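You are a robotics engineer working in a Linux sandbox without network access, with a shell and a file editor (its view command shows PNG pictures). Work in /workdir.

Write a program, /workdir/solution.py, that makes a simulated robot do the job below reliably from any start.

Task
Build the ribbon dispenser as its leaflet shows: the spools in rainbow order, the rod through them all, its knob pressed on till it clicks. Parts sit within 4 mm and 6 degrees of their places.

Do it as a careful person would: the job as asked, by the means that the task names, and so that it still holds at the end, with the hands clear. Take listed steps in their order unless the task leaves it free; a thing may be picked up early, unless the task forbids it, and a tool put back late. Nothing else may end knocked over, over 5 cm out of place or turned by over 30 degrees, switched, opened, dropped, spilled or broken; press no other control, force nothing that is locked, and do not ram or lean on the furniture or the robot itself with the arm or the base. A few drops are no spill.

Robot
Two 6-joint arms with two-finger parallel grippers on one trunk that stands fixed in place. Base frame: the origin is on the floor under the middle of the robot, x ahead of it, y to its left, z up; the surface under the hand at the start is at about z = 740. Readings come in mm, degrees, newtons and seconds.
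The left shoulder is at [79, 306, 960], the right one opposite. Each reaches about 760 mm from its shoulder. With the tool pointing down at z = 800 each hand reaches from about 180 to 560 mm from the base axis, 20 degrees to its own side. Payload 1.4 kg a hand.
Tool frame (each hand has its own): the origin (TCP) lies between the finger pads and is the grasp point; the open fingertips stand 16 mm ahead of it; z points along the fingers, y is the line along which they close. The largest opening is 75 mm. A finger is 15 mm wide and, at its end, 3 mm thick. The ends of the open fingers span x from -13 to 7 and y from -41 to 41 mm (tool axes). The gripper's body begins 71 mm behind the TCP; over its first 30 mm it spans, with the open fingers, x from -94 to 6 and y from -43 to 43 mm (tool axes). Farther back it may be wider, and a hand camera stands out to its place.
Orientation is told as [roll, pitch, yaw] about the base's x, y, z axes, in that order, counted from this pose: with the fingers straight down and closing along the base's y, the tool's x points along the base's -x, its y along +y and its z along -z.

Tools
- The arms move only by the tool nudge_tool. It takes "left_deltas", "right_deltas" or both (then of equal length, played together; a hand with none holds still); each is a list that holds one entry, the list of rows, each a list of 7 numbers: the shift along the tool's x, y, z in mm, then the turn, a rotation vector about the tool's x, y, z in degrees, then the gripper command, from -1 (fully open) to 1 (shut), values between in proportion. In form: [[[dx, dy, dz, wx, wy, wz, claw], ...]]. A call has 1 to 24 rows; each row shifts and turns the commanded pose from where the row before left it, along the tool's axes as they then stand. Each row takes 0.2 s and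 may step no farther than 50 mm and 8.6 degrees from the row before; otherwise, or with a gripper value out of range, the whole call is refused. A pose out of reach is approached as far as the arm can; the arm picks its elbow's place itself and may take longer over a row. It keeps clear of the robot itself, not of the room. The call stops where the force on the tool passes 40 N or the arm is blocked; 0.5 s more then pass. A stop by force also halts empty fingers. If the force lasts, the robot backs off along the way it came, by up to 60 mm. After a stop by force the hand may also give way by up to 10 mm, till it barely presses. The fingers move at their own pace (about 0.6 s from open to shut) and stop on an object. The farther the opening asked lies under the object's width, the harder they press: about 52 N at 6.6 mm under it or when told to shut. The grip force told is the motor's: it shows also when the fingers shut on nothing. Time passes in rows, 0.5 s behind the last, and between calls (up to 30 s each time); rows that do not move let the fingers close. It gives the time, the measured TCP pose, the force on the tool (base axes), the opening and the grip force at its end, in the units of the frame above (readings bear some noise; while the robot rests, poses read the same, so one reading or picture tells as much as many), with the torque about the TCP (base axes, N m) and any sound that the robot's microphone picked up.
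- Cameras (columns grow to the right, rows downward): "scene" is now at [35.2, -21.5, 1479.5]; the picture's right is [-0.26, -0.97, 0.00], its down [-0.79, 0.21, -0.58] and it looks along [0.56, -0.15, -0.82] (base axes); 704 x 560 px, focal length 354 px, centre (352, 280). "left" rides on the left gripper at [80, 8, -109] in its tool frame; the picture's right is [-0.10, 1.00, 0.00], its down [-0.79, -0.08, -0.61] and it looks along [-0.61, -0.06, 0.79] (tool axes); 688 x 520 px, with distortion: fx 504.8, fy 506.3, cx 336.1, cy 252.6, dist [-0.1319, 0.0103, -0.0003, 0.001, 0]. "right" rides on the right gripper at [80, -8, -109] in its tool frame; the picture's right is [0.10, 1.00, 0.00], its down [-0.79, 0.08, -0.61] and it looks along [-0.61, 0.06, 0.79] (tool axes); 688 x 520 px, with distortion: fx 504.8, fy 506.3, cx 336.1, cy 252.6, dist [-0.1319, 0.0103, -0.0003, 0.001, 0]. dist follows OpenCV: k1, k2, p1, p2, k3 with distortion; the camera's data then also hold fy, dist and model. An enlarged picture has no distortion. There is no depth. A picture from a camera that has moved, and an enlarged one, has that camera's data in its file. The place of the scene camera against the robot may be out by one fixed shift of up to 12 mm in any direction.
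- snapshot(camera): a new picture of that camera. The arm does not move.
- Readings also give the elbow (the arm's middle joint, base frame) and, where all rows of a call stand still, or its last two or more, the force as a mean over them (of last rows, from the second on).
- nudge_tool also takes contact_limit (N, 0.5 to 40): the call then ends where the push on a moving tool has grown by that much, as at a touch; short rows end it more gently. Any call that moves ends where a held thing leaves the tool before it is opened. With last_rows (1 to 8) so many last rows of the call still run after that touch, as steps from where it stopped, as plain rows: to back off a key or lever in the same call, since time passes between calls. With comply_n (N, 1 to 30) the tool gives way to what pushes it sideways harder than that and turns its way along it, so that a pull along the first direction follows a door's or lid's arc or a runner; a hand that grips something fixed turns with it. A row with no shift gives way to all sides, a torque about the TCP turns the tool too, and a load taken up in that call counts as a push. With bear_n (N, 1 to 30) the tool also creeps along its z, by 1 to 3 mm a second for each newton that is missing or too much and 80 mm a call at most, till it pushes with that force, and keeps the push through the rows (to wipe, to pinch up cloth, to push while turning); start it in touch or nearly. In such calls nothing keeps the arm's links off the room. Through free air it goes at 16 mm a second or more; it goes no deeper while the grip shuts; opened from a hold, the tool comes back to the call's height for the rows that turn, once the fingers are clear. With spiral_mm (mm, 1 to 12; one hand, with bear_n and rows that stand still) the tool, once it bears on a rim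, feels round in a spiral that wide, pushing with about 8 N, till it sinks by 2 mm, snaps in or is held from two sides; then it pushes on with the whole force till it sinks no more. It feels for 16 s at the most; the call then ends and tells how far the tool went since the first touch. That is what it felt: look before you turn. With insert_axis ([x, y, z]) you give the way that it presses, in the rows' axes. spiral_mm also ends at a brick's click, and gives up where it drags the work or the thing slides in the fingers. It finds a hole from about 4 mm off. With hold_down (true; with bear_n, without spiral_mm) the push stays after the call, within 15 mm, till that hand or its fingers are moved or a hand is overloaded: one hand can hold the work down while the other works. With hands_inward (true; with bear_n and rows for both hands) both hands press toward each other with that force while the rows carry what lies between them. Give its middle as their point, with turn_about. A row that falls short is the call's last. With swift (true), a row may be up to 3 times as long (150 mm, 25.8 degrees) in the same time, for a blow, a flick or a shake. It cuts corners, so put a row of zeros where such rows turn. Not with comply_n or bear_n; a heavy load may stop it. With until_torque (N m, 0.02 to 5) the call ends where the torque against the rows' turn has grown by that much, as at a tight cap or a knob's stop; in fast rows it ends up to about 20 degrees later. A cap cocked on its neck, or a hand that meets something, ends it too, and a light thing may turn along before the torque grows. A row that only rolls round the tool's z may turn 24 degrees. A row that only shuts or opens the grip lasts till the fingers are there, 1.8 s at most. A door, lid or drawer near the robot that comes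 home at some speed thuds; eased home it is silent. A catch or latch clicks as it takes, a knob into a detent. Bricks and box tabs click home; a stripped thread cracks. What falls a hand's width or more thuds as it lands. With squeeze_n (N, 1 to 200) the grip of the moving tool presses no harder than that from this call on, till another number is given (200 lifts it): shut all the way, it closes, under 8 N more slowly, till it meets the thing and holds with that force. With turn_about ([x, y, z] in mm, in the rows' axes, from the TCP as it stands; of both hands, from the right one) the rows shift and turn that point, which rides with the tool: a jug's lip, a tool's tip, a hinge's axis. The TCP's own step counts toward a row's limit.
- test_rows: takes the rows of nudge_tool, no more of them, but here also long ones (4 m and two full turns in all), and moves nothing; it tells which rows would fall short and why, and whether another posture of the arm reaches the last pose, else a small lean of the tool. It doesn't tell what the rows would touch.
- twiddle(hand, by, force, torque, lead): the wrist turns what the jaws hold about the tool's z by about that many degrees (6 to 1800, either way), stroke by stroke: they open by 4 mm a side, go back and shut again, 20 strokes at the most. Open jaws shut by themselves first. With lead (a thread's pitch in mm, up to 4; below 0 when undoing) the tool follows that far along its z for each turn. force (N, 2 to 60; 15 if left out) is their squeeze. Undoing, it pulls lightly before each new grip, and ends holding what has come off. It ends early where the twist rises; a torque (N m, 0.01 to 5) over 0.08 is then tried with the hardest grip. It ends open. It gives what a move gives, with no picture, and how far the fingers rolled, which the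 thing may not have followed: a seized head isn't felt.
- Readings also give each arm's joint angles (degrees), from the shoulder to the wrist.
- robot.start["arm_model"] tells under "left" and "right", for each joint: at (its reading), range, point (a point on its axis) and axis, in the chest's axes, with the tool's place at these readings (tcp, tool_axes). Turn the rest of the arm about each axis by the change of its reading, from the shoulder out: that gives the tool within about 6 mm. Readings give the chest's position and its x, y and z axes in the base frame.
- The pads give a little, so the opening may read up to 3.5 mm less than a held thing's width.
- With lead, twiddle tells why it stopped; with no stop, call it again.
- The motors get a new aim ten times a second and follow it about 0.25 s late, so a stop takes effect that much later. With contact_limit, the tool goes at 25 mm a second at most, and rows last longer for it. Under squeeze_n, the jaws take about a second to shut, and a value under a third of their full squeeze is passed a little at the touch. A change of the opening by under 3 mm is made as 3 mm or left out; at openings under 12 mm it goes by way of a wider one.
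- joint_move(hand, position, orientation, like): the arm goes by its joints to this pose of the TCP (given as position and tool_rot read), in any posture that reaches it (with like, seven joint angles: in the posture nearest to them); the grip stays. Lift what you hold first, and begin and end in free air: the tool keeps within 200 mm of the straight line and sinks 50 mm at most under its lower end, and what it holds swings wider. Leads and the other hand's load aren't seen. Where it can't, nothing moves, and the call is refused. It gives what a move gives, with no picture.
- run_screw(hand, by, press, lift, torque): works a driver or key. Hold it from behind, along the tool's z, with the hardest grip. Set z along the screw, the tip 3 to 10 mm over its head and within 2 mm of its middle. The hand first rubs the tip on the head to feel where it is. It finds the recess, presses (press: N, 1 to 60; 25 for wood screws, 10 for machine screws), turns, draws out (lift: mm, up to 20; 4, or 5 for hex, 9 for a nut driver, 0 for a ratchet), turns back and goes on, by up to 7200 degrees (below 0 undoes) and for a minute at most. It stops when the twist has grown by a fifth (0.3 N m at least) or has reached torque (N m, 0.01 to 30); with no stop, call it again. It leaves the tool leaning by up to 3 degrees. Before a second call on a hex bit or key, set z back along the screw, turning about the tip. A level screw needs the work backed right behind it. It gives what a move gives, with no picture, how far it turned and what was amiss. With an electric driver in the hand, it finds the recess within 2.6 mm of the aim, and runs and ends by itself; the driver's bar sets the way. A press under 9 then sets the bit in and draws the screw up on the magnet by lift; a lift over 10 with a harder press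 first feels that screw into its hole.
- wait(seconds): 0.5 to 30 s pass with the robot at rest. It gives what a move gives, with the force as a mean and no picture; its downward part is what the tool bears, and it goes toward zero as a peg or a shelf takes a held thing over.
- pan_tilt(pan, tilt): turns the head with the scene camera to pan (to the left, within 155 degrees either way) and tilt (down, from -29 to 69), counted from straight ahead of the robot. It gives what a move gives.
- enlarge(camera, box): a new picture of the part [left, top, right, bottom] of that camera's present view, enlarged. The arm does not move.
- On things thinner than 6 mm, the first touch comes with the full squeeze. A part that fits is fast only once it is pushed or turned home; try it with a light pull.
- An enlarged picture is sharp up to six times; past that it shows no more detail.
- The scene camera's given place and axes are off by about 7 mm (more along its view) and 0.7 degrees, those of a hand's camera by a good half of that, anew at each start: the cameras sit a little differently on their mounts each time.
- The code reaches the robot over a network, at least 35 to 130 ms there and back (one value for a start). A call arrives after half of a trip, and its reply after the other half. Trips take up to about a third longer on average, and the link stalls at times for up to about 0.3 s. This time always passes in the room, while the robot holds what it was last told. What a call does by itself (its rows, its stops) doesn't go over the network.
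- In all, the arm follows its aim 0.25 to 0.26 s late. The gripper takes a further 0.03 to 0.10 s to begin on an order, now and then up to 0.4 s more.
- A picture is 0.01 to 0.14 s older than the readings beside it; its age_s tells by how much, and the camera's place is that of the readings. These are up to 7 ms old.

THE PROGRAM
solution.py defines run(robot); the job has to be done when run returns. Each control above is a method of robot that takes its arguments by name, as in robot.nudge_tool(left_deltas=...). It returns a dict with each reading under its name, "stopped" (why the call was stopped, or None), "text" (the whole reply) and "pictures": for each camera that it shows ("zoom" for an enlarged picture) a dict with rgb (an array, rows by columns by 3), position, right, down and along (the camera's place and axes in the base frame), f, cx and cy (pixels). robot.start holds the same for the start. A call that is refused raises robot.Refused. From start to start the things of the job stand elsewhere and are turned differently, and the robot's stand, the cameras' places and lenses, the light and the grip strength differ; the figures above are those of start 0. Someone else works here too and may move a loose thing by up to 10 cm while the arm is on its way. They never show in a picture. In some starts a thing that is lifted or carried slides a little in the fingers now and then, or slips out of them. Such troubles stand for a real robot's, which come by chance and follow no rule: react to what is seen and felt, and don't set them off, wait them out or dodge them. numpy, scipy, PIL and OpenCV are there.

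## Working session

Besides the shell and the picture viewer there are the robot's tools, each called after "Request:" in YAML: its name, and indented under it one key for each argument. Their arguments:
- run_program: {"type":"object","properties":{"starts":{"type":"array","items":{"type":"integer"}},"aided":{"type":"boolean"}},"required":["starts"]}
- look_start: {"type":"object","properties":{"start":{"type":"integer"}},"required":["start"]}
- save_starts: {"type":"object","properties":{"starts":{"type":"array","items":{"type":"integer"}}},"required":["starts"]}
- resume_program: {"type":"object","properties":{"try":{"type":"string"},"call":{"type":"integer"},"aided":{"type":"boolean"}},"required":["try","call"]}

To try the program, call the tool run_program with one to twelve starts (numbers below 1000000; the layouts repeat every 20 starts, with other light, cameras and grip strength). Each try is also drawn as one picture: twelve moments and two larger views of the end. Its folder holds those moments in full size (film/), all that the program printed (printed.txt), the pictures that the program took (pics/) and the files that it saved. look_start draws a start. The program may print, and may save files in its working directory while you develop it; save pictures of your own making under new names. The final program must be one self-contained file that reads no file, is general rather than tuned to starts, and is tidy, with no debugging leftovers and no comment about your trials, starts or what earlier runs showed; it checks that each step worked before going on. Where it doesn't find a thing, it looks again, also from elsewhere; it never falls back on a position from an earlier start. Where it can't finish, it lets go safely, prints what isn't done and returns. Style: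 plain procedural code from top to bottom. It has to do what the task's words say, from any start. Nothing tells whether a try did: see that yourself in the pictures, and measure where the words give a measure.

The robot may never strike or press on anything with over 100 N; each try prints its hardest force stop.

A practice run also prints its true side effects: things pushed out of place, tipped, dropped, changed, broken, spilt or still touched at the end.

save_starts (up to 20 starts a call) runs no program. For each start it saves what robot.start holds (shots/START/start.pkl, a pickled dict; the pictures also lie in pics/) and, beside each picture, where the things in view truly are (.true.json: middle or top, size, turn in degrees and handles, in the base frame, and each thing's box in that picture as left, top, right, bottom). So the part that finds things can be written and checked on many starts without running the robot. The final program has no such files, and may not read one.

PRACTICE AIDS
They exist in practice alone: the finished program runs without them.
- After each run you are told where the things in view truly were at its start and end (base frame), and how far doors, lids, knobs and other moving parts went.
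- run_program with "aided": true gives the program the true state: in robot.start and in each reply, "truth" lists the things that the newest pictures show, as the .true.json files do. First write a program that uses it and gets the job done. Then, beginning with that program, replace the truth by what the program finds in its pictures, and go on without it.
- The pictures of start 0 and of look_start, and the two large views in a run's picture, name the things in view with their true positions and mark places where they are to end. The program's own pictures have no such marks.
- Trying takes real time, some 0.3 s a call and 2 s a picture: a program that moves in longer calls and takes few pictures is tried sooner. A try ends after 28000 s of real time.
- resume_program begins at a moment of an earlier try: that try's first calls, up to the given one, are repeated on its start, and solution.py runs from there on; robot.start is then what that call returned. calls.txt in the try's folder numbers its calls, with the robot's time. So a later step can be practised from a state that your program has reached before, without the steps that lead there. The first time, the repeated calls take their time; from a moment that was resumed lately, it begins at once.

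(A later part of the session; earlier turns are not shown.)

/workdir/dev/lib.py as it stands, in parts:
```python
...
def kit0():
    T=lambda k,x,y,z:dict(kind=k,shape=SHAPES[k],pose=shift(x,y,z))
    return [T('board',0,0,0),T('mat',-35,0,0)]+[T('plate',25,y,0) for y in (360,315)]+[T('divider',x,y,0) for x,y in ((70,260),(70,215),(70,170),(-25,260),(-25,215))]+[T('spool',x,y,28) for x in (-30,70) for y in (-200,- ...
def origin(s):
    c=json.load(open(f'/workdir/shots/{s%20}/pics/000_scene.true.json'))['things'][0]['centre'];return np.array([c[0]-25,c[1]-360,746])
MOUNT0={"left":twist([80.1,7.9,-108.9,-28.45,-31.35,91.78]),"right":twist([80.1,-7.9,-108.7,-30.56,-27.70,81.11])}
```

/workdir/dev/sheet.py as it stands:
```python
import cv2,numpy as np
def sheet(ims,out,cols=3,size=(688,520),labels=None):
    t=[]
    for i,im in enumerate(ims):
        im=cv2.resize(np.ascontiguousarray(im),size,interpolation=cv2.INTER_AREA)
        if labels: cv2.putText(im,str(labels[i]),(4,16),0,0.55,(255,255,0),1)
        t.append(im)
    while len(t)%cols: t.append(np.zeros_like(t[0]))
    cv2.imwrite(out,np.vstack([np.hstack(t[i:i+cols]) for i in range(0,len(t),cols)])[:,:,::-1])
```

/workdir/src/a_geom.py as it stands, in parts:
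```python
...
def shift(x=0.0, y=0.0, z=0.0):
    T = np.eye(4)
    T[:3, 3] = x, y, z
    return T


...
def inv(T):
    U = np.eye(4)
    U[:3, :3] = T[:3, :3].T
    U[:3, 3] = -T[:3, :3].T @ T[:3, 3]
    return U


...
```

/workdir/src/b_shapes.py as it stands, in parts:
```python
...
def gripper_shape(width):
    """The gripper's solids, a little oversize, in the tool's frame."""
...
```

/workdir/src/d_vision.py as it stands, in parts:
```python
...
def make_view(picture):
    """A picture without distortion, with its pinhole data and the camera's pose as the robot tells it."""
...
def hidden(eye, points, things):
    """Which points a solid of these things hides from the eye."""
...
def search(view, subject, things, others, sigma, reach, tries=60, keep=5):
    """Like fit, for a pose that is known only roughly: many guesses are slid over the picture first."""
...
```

Request:
run_program:
  starts: [18,4,1,10,6]

```text
start 18: the program ran to its end; ended at 6 s after 7 calls; force stops 0; side effects: none; picture: runs/008_start18/film.png
truly, at the start (base frame, mm): wooden end plate middle [395.0, 290.0, 788.0], turned -90.0 degrees; wooden end plate middle [395.0, 245.0, 788.0], turned -90.0 degrees; white divider middle [440.0, 190.0, 783.0], turned -90.0 degrees; white divider middle [440.0, 145.0, 783.0], turned -90.0 degrees; white divider middle [440.0, 100.0, 783.0], turned -90.0 degrees; white divider middle [345.0, 190.0, 783.0], turned -90.0 degrees; white divider middle [345.0, 145.0, 783.0], turned -90.0 degrees; red satin spool middle [340.0, -340.0, 774.0], turned 180.0 degrees; orange satin spool middle [440.0, -270.0, 774.0], turned 180.0 degrees; yellow satin spool middle [340.0, -410.0, 774.0], turned 180.0 degrees; green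 satin spool middle [440.0, -410.0, 774.0], turned 180.0 degrees; blue satin spool middle [340.0, -270.0, 774.0], turned 180.0 degrees; purple satin spool middle [440.0, -340.0, 774.0], turned 180.0 degrees; wooden spool rod middle [235.0, -79.0, 762.0], turned -16.0 degrees; teal notched rail middle [183.0, -395.0, 756.0], turned 88.0 degrees; teal notched rail middle [210.0, -335.0, 756.0], turned -90.0 degrees
truly, at the end (base frame, mm): wooden end plate middle [395.0, 290.0, 788.0], turned -90.0 degrees; wooden end plate middle [395.0, 245.0, 788.0], turned -90.0 degrees; white divider middle [440.0, 190.0, 783.0], turned -90.0 degrees; white divider middle [440.0, 145.0, 783.0], turned -90.0 degrees; white divider middle [440.0, 100.0, 783.0], turned -90.0 degrees; white divider middle [345.0, 190.0, 783.0], turned -90.0 degrees; white divider middle [345.0, 145.0, 783.0], turned -90.0 degrees; red satin spool middle [340.0, -340.0, 774.0], turned 180.0 degrees; orange satin spool middle [440.0, -270.0, 774.0], turned 180.0 degrees; yellow satin spool middle [340.0, -410.0, 774.0], turned 180.0 degrees; green satin spool middle [440.0, -410.0, 774.0], turned 180.0 degrees; blue satin spool middle [340.0, -270.0, 774.0], turned 180.0 degrees; purple satin spool middle [440.0, -340.0, 774.0], turned 180.0 degrees; wooden spool rod middle [235.0, -79.0, 762.0], turned -16.0 degrees; teal notched rail middle [183.0, -395.0, 756.0], turned 88.0 degrees; teal notched rail middle [210.0, -335.0, 756.0], turned -90.0 degrees
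/workdir/runs/008_start18 True
True clock: 4.2
left_position: [201.6, 559.6, 980.1]
left_tool_rot: [0.0, -0.1, 40.0]
left_ft_force: [-1.

start 4: the program ran to its end; ended at 4 s after 7 calls; force stops 0; side effects: none; picture: runs/008_start4/film.png
truly, at the start (base frame, mm): wooden end plate middle [545.0, 290.0, 788.0], turned -90.0 degrees; wooden end plate middle [545.0, 245.0, 788.0], turned -90.0 degrees; white divider middle [590.0, 190.0, 783.0], turned -90.0 degrees; white divider middle [590.0, 145.0, 783.0], turned -90.0 degrees; white divider middle [590.0, 100.0, 783.0], turned -90.0 degrees; white divider middle [495.0, 190.0, 783.0], turned -90.0 degrees; white divider middle [495.0, 145.0, 783.0], turned -90.0 degrees; red satin spool middle [490.0, -340.0, 774.0], turned 180.0 degrees; orange satin spool middle [590.0, -270.0, 774.0], turned 180.0 degrees; yellow satin spool middle [490.0, -410.0, 774.0], turned 180.0 degrees; green satin spool middle [590.0, -410.0, 774.0], turned 180.0 degrees; blue satin spool middle [490.0, -270.0, 774.0], turned 180.0 degrees; purple satin spool middle [590.0, -340.0, 774.0], turned 180.0 degrees; wooden spool rod middle [385.0, -79.0, 762.0], turned -16.0 degrees; teal notched rail middle [410.0, -335.0, 756.0], turned -90.0 degrees; teal notched rail middle [360.0, -335.0, 756.0], turned -90.0 degrees
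truly, at the end (base frame, mm): wooden end plate middle [545.0, 290.0, 788.0], turned -90.0 degrees; wooden end plate middle [545.0, 245.0, 788.0], turned -90.0 degrees; white divider middle [590.0, 190.0, 783.0], turned -90.0 degrees; white divider middle [590.0, 145.0, 783.0], turned -90.0 degrees; white divider middle [590.0, 100.0, 783.0], turned -90.0 degrees; white divider middle [495.0, 190.0, 783.0], turned -90.0 degrees; white divider middle [495.0, 145.0, 783.0], turned -90.0 degrees; red satin spool middle [490.0, -340.0, 774.0], turned 180.0 degrees; orange satin spool middle [590.0, -270.0, 774.0], turned 180.0 degrees; yellow satin spool middle [490.0, -410.0, 774.0], turned 180.0 degrees; green satin spool middle [590.0, -410.0, 774.0], turned 180.0 degrees; blue satin spool middle [490.0, -270.0, 774.0], turned 180.0 degrees; purple satin spool middle [590.0, -340.0, 774.0], turned 180.0 degrees; wooden spool rod middle [385.0, -79.0, 762.0], turned -16.0 degrees; teal notched rail middle [410.0, -335.0, 756.0], turned -90.0 degrees; teal notched rail middle [360.0, -335.0, 756.0], turned -90.0 degrees
/workdir/runs/008_start4 True
True clock: 2.6
left_position: [199.3, 559.5, 980.0]
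left_tool_rot: [0.1, 0.2, 39.7]
left_ft_force: [0.5,

start 1: the program ran to its end; ended at 6 s after 7 calls; force stops 0; side effects: none; picture: runs/008_start1/film.png
truly, at the start (base frame, mm): wooden end plate middle [395.0, 340.0, 788.0], turned -90.0 degrees; wooden end plate middle [395.0, 295.0, 788.0], turned -90.0 degrees; white divider middle [440.0, 240.0, 783.0], turned -90.0 degrees; white divider middle [440.0, 195.0, 783.0], turned -90.0 degrees; white divider middle [440.0, 150.0, 783.0], turned -90.0 degrees; white divider middle [345.0, 240.0, 783.0], turned -90.0 degrees; white divider middle [345.0, 195.0, 783.0], turned -90.0 degrees; red satin spool middle [340.0, -290.0, 774.0], turned 180.0 degrees; orange satin spool middle [440.0, -220.0, 774.0], turned 180.0 degrees; yellow satin spool middle [340.0, -360.0, 774.0], turned 180.0 degrees; green satin spool middle [440.0, -360.0, 774.0], turned 180.0 degrees; blue satin spool middle [340.0, -220.0, 774.0], turned 180.0 degrees; purple satin spool middle [440.0, -290.0, 774.0], turned 180.0 degrees; wooden spool rod middle [235.0, -29.0, 762.0], turned -16.0 degrees; teal notched rail middle [283.0, -246.0, 756.0], turned -88.0 degrees; teal notched rail middle [210.0, -285.0, 756.0], turned -90.0 degrees
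truly, at the end (base frame, mm): wooden end plate middle [395.0, 340.0, 788.0], turned -90.0 degrees; wooden end plate middle [395.0, 295.0, 788.0], turned -90.0 degrees; white divider middle [440.0, 240.0, 783.0], turned -90.0 degrees; white divider middle [440.0, 195.0, 783.0], turned -90.0 degrees; white divider middle [440.0, 150.0, 783.0], turned -90.0 degrees; white divider middle [345.0, 240.0, 783.0], turned -90.0 degrees; white divider middle [345.0, 195.0, 783.0], turned -90.0 degrees; red satin spool middle [340.0, -290.0, 774.0], turned 180.0 degrees; orange satin spool middle [440.0, -220.0, 774.0], turned 180.0 degrees; yellow satin spool middle [340.0, -360.0, 774.0], turned 180.0 degrees; green satin spool middle [440.0, -360.0, 774.0], turned 180.0 degrees; blue satin spool middle [340.0, -220.0, 774.0], turned 180.0 degrees; purple satin spool middle [440.0, -290.0, 774.0], turned 180.0 degrees; wooden spool rod middle [235.0, -29.0, 762.0], turned -16.0 degrees; teal notched rail middle [283.0, -246.0, 756.0], turned -88.0 degrees; teal notched rail middle [210.0, -285.0, 756.0], turned -90.0 degrees
/workdir/runs/008_start1 True
True clock: 4.0
left_position: [199.9, 560.3, 979.5]
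left_tool_rot: [0.0, -0.5, 40.0]
left_ft_force: [-0.

start 10: the program ran to its end; ended at 5 s after 7 calls; force stops 0; side effects: none; picture: runs/008_start10/film.png
truly, at the start (base frame, mm): wooden end plate middle [495.0, 240.0, 788.0], turned -90.0 degrees; wooden end plate middle [495.0, 195.0, 788.0], turned -90.0 degrees; white divider middle [540.0, 140.0, 783.0], turned -90.0 degrees; white divider middle [540.0, 95.0, 783.0], turned -90.0 degrees; white divider middle [540.0, 50.0, 783.0], turned -90.0 degrees; white divider middle [445.0, 140.0, 783.0], turned -90.0 degrees; white divider middle [445.0, 95.0, 783.0], turned -90.0 degrees; red satin spool middle [440.0, -390.0, 774.0], turned 180.0 degrees; orange satin spool middle [540.0, -320.0, 774.0], turned 180.0 degrees; yellow satin spool middle [440.0, -460.0, 774.0], turned 180.0 degrees; green satin spool middle [540.0, -460.0, 774.0], turned 180.0 degrees; blue satin spool middle [440.0, -320.0, 774.0], turned 180.0 degrees; purple satin spool middle [540.0, -390.0, 774.0], turned 180.0 degrees; wooden spool rod middle [335.0, -129.0, 762.0], turned -16.0 degrees; teal notched rail middle [360.0, -385.0, 756.0], turned -90.0 degrees; teal notched rail middle [310.0, -385.0, 756.0], turned -90.0 degrees
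truly, at the end (base frame, mm): wooden end plate middle [495.0, 240.0, 788.0], turned -90.0 degrees; wooden end plate middle [495.0, 195.0, 788.0], turned -90.0 degrees; white divider middle [540.0, 140.0, 783.0], turned -90.0 degrees; white divider middle [540.0, 95.0, 783.0], turned -90.0 degrees; white divider middle [540.0, 50.0, 783.0], turned -90.0 degrees; white divider middle [445.0, 140.0, 783.0], turned -90.0 degrees; white divider middle [445.0, 95.0, 783.0], turned -90.0 degrees; red satin spool middle [440.0, -390.0, 774.0], turned 180.0 degrees; orange satin spool middle [540.0, -320.0, 774.0], turned 180.0 degrees; yellow satin spool middle [440.0, -460.0, 774.0], turned 180.0 degrees; green satin spool middle [540.0, -460.0, 774.0], turned 180.0 degrees; blue satin spool middle [440.0, -320.0, 774.0], turned 180.0 degrees; purple satin spool middle [540.0, -390.0, 774.0], turned 180.0 degrees; wooden spool rod middle [335.0, -129.0, 762.0], turned -16.0 degrees; teal notched rail middle [360.0, -385.0, 756.0], turned -90.0 degrees; teal notched rail middle [310.0, -385.0, 756.0], turned -90.0 degrees
/workdir/runs/008_start10 True
True clock: 2.6
left_position: [201.0, 559.3, 980.1]
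left_tool_rot: [0.3, -0.2, 39.8]
left_ft_force: [-3.

start 6: the program ran to its end; ended at 6 s after 7 calls; force stops 0; side effects: none; picture: runs/008_start6/film.png
truly, at the start (base frame, mm): wooden end plate middle [445.0, 390.0, 788.0], turned -90.0 degrees; wooden end plate middle [445.0, 345.0, 788.0], turned -90.0 degrees; white divider middle [490.0, 290.0, 783.0], turned -90.0 degrees; white divider middle [490.0, 245.0, 783.0], turned -90.0 degrees; white divider middle [490.0, 200.0, 783.0], turned -90.0 degrees; white divider middle [395.0, 290.0, 783.0], turned -90.0 degrees; white divider middle [395.0, 245.0, 783.0], turned -90.0 degrees; red satin spool middle [390.0, -240.0, 774.0], turned 180.0 degrees; orange satin spool middle [490.0, -170.0, 774.0], turned 180.0 degrees; yellow satin spool middle [390.0, -310.0, 774.0], turned 180.0 degrees; green satin spool middle [490.0, -310.0, 774.0], turned 180.0 degrees; blue satin spool middle [390.0, -170.0, 774.0], turned 180.0 degrees; purple satin spool middle [490.0, -240.0, 774.0], turned 180.0 degrees; wooden spool rod middle [285.0, 21.0, 762.0], turned -16.0 degrees; teal notched rail middle [310.0, -235.0, 756.0], turned -90.0 degrees; teal notched rail middle [260.0, -235.0, 756.0], turned -90.0 degrees
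truly, at the end (base frame, mm): wooden end plate middle [445.0, 390.0, 788.0], turned -90.0 degrees; wooden end plate middle [445.0, 345.0, 788.0], turned -90.0 degrees; white divider middle [490.0, 290.0, 783.0], turned -90.0 degrees; white divider middle [490.0, 245.0, 783.0], turned -90.0 degrees; white divider middle [490.0, 200.0, 783.0], turned -90.0 degrees; white divider middle [395.0, 290.0, 783.0], turned -90.0 degrees; white divider middle [395.0, 245.0, 783.0], turned -90.0 degrees; red satin spool middle [390.0, -240.0, 774.0], turned 180.0 degrees; orange satin spool middle [490.0, -170.0, 774.0], turned 180.0 degrees; yellow satin spool middle [390.0, -310.0, 774.0], turned 180.0 degrees; green satin spool middle [490.0, -310.0, 774.0], turned 180.0 degrees; blue satin spool middle [390.0, -170.0, 774.0], turned 180.0 degrees; purple satin spool middle [490.0, -240.0, 774.0], turned 180.0 degrees; wooden spool rod middle [285.0, 21.0, 762.0], turned -16.0 degrees; teal notched rail middle [310.0, -235.0, 756.0], turned -90.0 degrees; teal notched rail middle [260.0, -235.0, 756.0], turned -90.0 degrees
/workdir/runs/008_start6 True
True clock: 4.0
left_position: [200.5, 558.8, 980.7]
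left_tool_rot: [0.1, 0.0, 39.6]
left_ft_force: [-0.6
```

```bash
cd /workdir/dev; cat > t9.py <<'EOF'
from lib import *
ims=[pickle.load(open(f'../runs/008_start{s}/data.pkl','rb'))['full']['rgb'] for s in (18,4,10,6)]
sheet(ims,'/tmp/a.png',2,(704,560))
EOF
python3 t9.py
```

```text
(no output)
```

View /tmp/a.png

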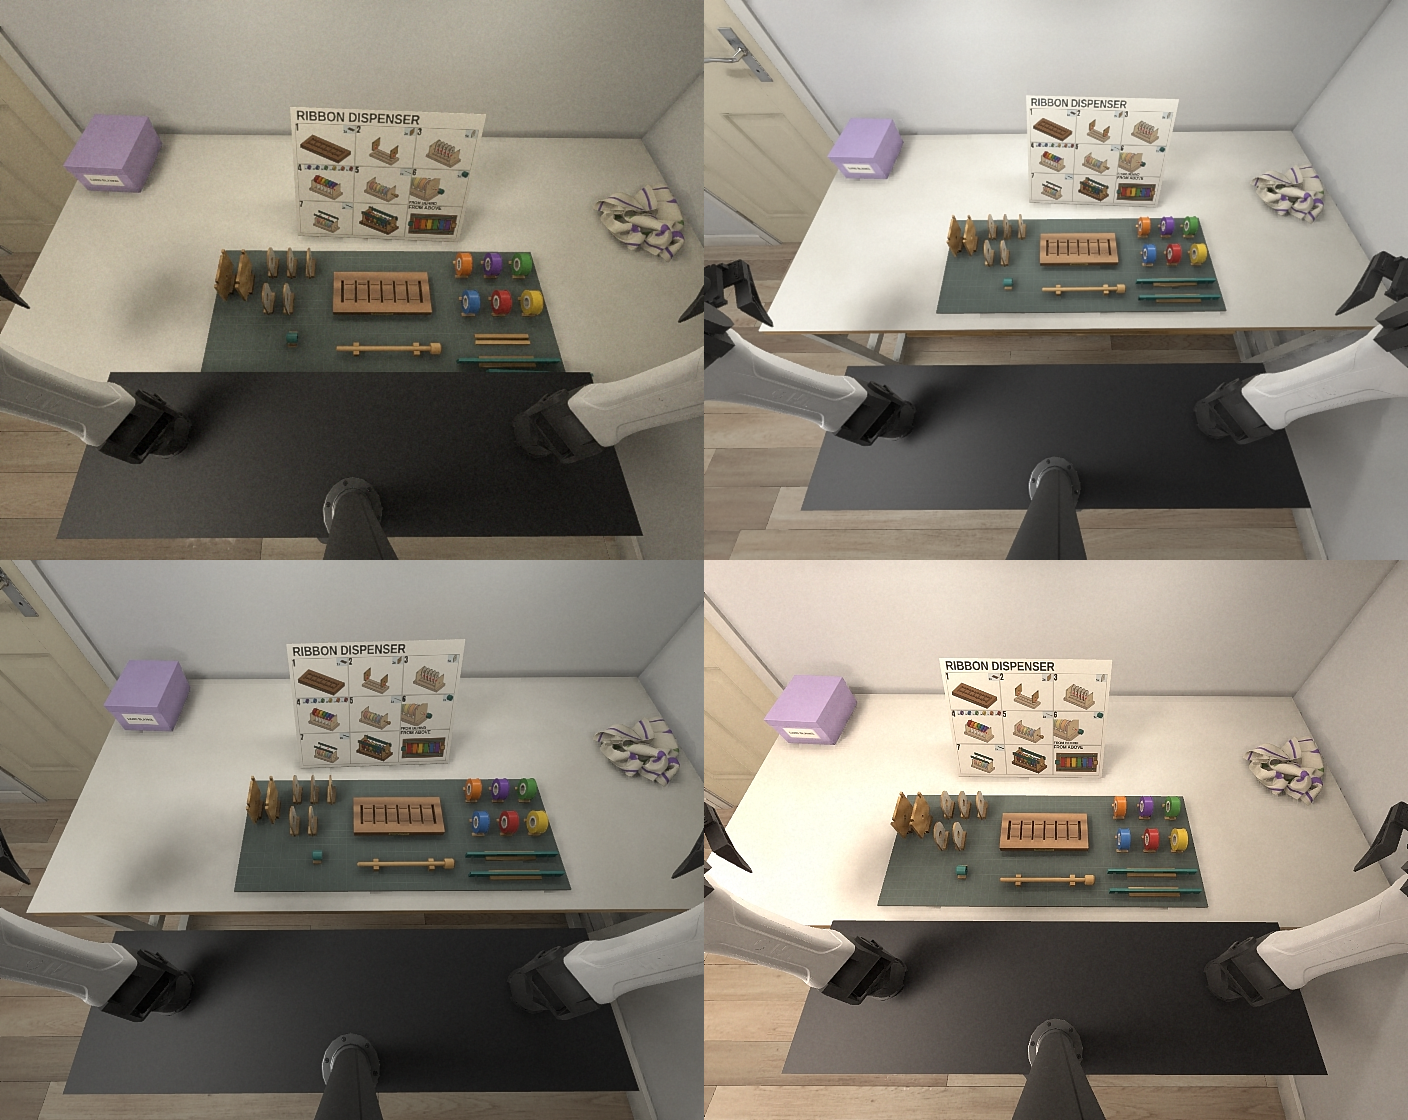

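```bash
cd /workdir/dev; cat > t9.py <<'EOF'
from lib import *
for s in (18,4,10,6,1):
    L=pickle.load(open(f'../runs/008_start{s}/data.pkl','rb'));p=L['full'];print(s,p['position'],p['along'],p['f'])
L=pickle.load(open(f'../runs/008_start18/data.pkl','rb'))
v=make_view(L['full'])
def ray(u,w,z):
    d=v['pose'][:3,:3]@np.r_[(np.array([u,w])-v['centre'])/v['f'],1];return v['pose'][:3,3]+d*(z-v['pose'][2,3])/d[2]
for z in (746,800,850,880): print(z,[ray(u,w,z).round() for u,w in ((109,372),(591,373),(643,537),(57,538),(541,432),(163,430))])
sheet([L['zoom'][1]['rgb'],cv2.imread('../runs/008_start18/film/'+sorted(__import__('os').listdir('../runs/008_start18/film'))[-1])[:,:,::-1]],'/tmp/a.png',2,(640,560))
EOF
python3 t9.py; ls ../runs/008_start18/film
```

```text
18 [  27.9    0.  1469.6] [ 0.47 -0.   -0.88] 342.7
4 [  27.6    0.1 1469.4] [ 0.47  0.   -0.88] 293.8
10 [  27.6   -0.1 1469.3] [ 0.47 -0.   -0.88] 326.3
6 [  27.8    0.  1469.5] [ 0.47  0.   -0.88] 315.3
1 [  27.9    0.1 1469.5] [ 0.47  0.   -0.88] 268.6
746 [array([195., 507., 746.]), array([ 192., -500.,  746.]), array([ -85., -498.,  746.]), array([-86., 503., 746.]), array([  80., -367.,  746.]), array([ 83., 365., 746.])]
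800 [array([182., 469., 800.]), array([ 180., -463.,  800.]), array([ -76., -461.,  800.]), array([-77., 465., 800.]), array([  76., -339.,  800.]), array([ 79., 338., 800.])]
850 [array([171., 434., 850.]), array([ 169., -428.,  850.]), array([ -69., -426.,  850.]), array([-70., 430., 850.]), array([  72., -314.,  850.]), array([ 75., 313., 850.])]
880 [array([164., 413., 880.]), array([ 162., -408.,  880.]), array([ -64., -406.,  880.]), array([-65., 410., 880.]), array([  70., -299.,  880.]), array([ 73., 298., 880.])]
00_0s.png
01_0s.png
02_6s.png
03_6s.png
04_6s.png
05_6s.png
06_6s.png
07_6s.png
08_6s.png
09_6s.png
10_6s.png
11_6s.png
```

View /tmp/a.png

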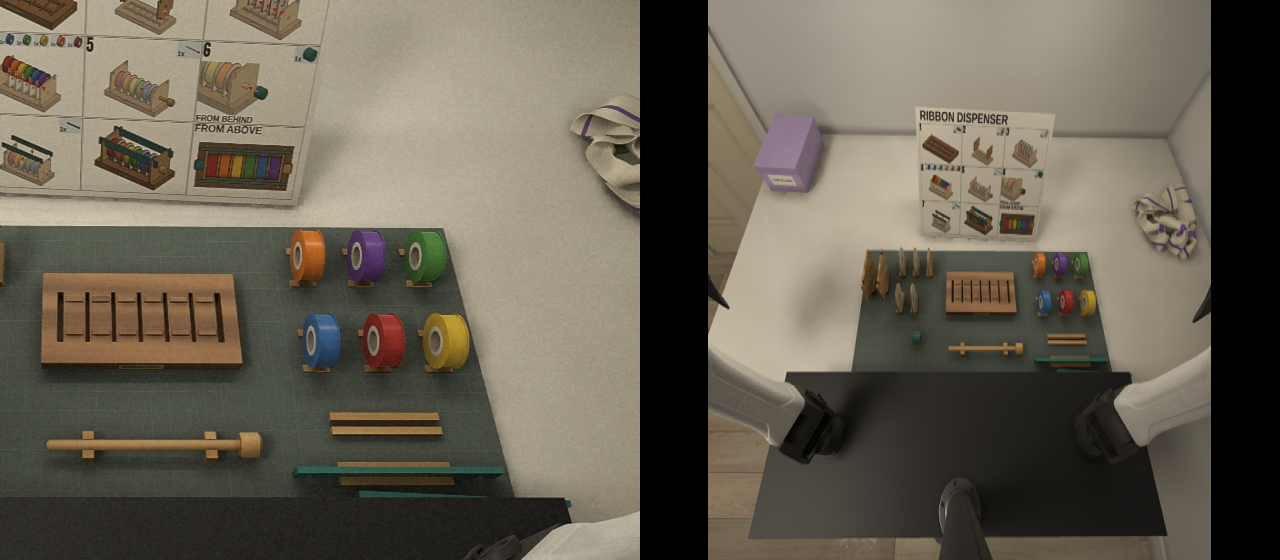

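```bash
cd /workdir/dev
cat > t10.py <<'EOF'
from lib import *
names=['board','mat','plate','plate']+['div']*5+['blue','red','yellow','orange','purple','green','rod','rail','rail','knob']
R={}
def stats(v,W,tag):
    uu,vv=np.meshgrid(np.arange(0,v['valid'].shape[1],3),np.arange(0,v['valid'].shape[0],3))
    d=np.c_[(np.c_[uu.ravel(),vv.ravel()]-v['centre'])/v['f'],np.ones(uu.size)]@v['pose'][:3,:3].T
    e=v['pose'][:3,3];P=e+d*np.clip((-e[2]/d[:,2]),0,2000)[:,None]
    H=np.array([hidden(e,P,[t]) for t in W]);own=hidden(e,P,[dict(t,pose=v['pose']@t['pose']) for t in v['riders']])
    t=v['tone'][vv.ravel(),uu.ravel()];f=np.c_[t[:,0]-t[:,1],t[:,1]-t[:,2],t.mean(1)]
    mat=(np.abs(P[:,0]+35)<150)&(np.abs(P[:,1])<380)&~H.any(0)&~own
    ref=np.median(f[mat],0);R.setdefault('ref',[]).append(ref[None]);R.setdefault('mat',[]).append(f[mat]-ref)
    for n,h in zip(names,H):
        m=h&(H.sum(0)==1)&~own&(v['valid'][vv.ravel(),uu.ravel()]>0)
        m=cv2.erode(m.reshape(uu.shape).astype(np.uint8),np.ones((2,2),np.uint8)).ravel()>0
        if m.sum()>10:R.setdefault(n,[]).append(f[m]-ref)
def show():
    for n,l in R.items():
        a=np.vstack(l);print(f'{n:7}',len(l),np.percentile(a,15,0),np.median(a,0),np.percentile(a,85,0),'between',np.std([np.median(x,0) for x in l],0))
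    R.clear()
for s in (4,10,6,1):
    L=pickle.load(open(f'../runs/008_start{s}/data.pkl','rb'))
    for p in L['zoom']:
        v=make_view(p);v['pose']=shift(*-origin(s))@v['told'];W=kit0()
        r=search(v,v,W,[],[10,10,10,1,1,1],60,20,3);stats(v,W,s)
show()
O=pickle.load(open('o7.pkl','rb'));L=[l for l in pickle.load(open('d7.pkl','rb')) if l[0]!='c']
for o,l in zip(O,L):
    if o[0]=='big' and o[6]['match']>.7:
        v=make_view(l[2]);v['pose']=o[3]@MOUNT0[o[1]];v['riders']=[dict(shape=gripper_shape(75),pose=inv(MOUNT0[o[1]]))];W=kit0()
        r=search(v,v,W,[],[5,5,5,1,1,1],40,10,2);stats(v,W,s)
show()
EOF
python3 t10.py
```

```text
ref     8 [-0.06  0.06  4.56] [-0.05  0.08  4.67] [-0.01  0.1   4.77] between [0.02 0.02 0.09]
mat     8 [-0.01 -0.01 -0.22] [0. 0. 0.] [0.02 0.01 0.11] between [0. 0. 0.]
board   8 [ 0.25  0.15 -0.32] [0.27 0.18 0.26] [0.28 0.2  0.37] between [0.   0.   0.03]
plate   8 [ 0.25  0.26 -0.29] [ 0.27  0.29 -0.09] [0.29 0.32 0.08] between [0.01 0.01 0.1 ]
div     22 [ 0.1   0.04 -0.03] [0.13 0.07 0.2 ] [0.19 0.15 0.35] between [0.01 0.01 0.06]
rod     8 [ 0.21  0.21 -0.13] [0.24 0.26 0.2 ] [0.26 0.29 0.36] between [0.01 0.01 0.05]
knob    5 [-0.39 -0.02 -0.38] [-0.31 -0.01 -0.04] [-0.19  0.    0.16] between [0.02 0.   0.06]
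blue    4 [-0.31 -0.39 -0.14] [-0.26 -0.36  0.1 ] [-0.06 -0.18  0.33] between [0.01 0.   0.06]
red     4 [ 0.32 -0.   -0.34] [ 0.79  0.01 -0.11] [0.88 0.03 0.16] between [0.02 0.   0.07]
yellow  4 [0.14 0.18 0.01] [0.21 0.71 0.19] [0.22 0.77 0.39] between [0.   0.01 0.05]
orange  4 [ 0.36  0.26 -0.13] [0.5  0.52 0.13] [0.54 0.63 0.35] between [0.01 0.01 0.06]
purple  4 [ 0.15 -0.6  -0.21] [ 0.35 -0.55  0.08] [ 0.38 -0.15  0.32] between [0.01 0.01 0.06]
green   4 [-0.33  0.1  -0.25] [-0.29  0.43 -0.02] [-0.    0.46  0.21] between [0.01 0.01 0.06]
rail    8 [-0.33 -0.01 -0.61] [-0.24  0.01 -0.41] [0.12 0.17 0.05] between [0.13 0.03 0.21]
ref     25 [-0.04  0.07  4.74] [-0.04  0.07  4.78] [-0.01  0.09  4.85] between [0.02 0.01 0.05]
mat     25 [-0.01 -0.01 -0.27] [0. 0. 0.] [0.02 0.01 0.1 ] between [0. 0. 0.]
board   25 [ 0.25  0.16 -0.45] [0.27 0.19 0.22] [0.29 0.22 0.35] between [0.02 0.01 0.08]
div     62 [ 0.1   0.03 -0.09] [0.11 0.05 0.22] [0.24 0.23 0.38] between [0.05 0.08 0.15]
orange  13 [ 0.2   0.1  -0.43] [ 0.49  0.48 -0.05] [0.53 0.57 0.32] between [0.01 0.04 0.19]
blue    14 [-0.27 -0.38 -0.46] [-0.2  -0.34 -0.19] [0.1  0.02 0.22] between [0.04 0.03 0.16]
red     10 [ 0.44 -0.01 -0.54] [ 0.73  0.   -0.32] [0.82 0.03 0.13] between [0.04 0.01 0.19]
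yellow  6 [ 0.12  0.06 -0.29] [ 0.21  0.64 -0.06] [0.23 0.72 0.15] between [0.   0.04 0.11]
purple  5 [ 0.12 -0.58 -0.46] [ 0.33 -0.51 -0.11] [ 0.37 -0.02  0.24] between [0.05 0.08 0.11]
green   4 [-0.31  0.25 -0.48] [-0.27  0.41 -0.22] [-0.06  0.45  0.07] between [0.01 0.01 0.04]
rail    19 [-0.36 -0.02 -0.62] [-0.22 -0.01 -0.18] [-0.09  0.06  0.31] between [0.07 0.01 0.31]
plate   16 [ 0.24  0.25 -0.36] [ 0.27  0.29 -0.1 ] [0.29 0.31 0.11] between [0.02 0.01 0.13]
rod     17 [0.22 0.23 0.1 ] [0.24 0.26 0.37] [0.26 0.29 0.48] between [0.02 0.01 0.06]
knob    11 [-0.43 -0.02 -0.6 ] [-0.37 -0.01 -0.09] [-0.29  0.    0.11] between [0.03 0.   0.24]/workdir/src/d_vision.py:48: RuntimeWarning: invalid value encountered in divide
  rays /= length[:, None]
```

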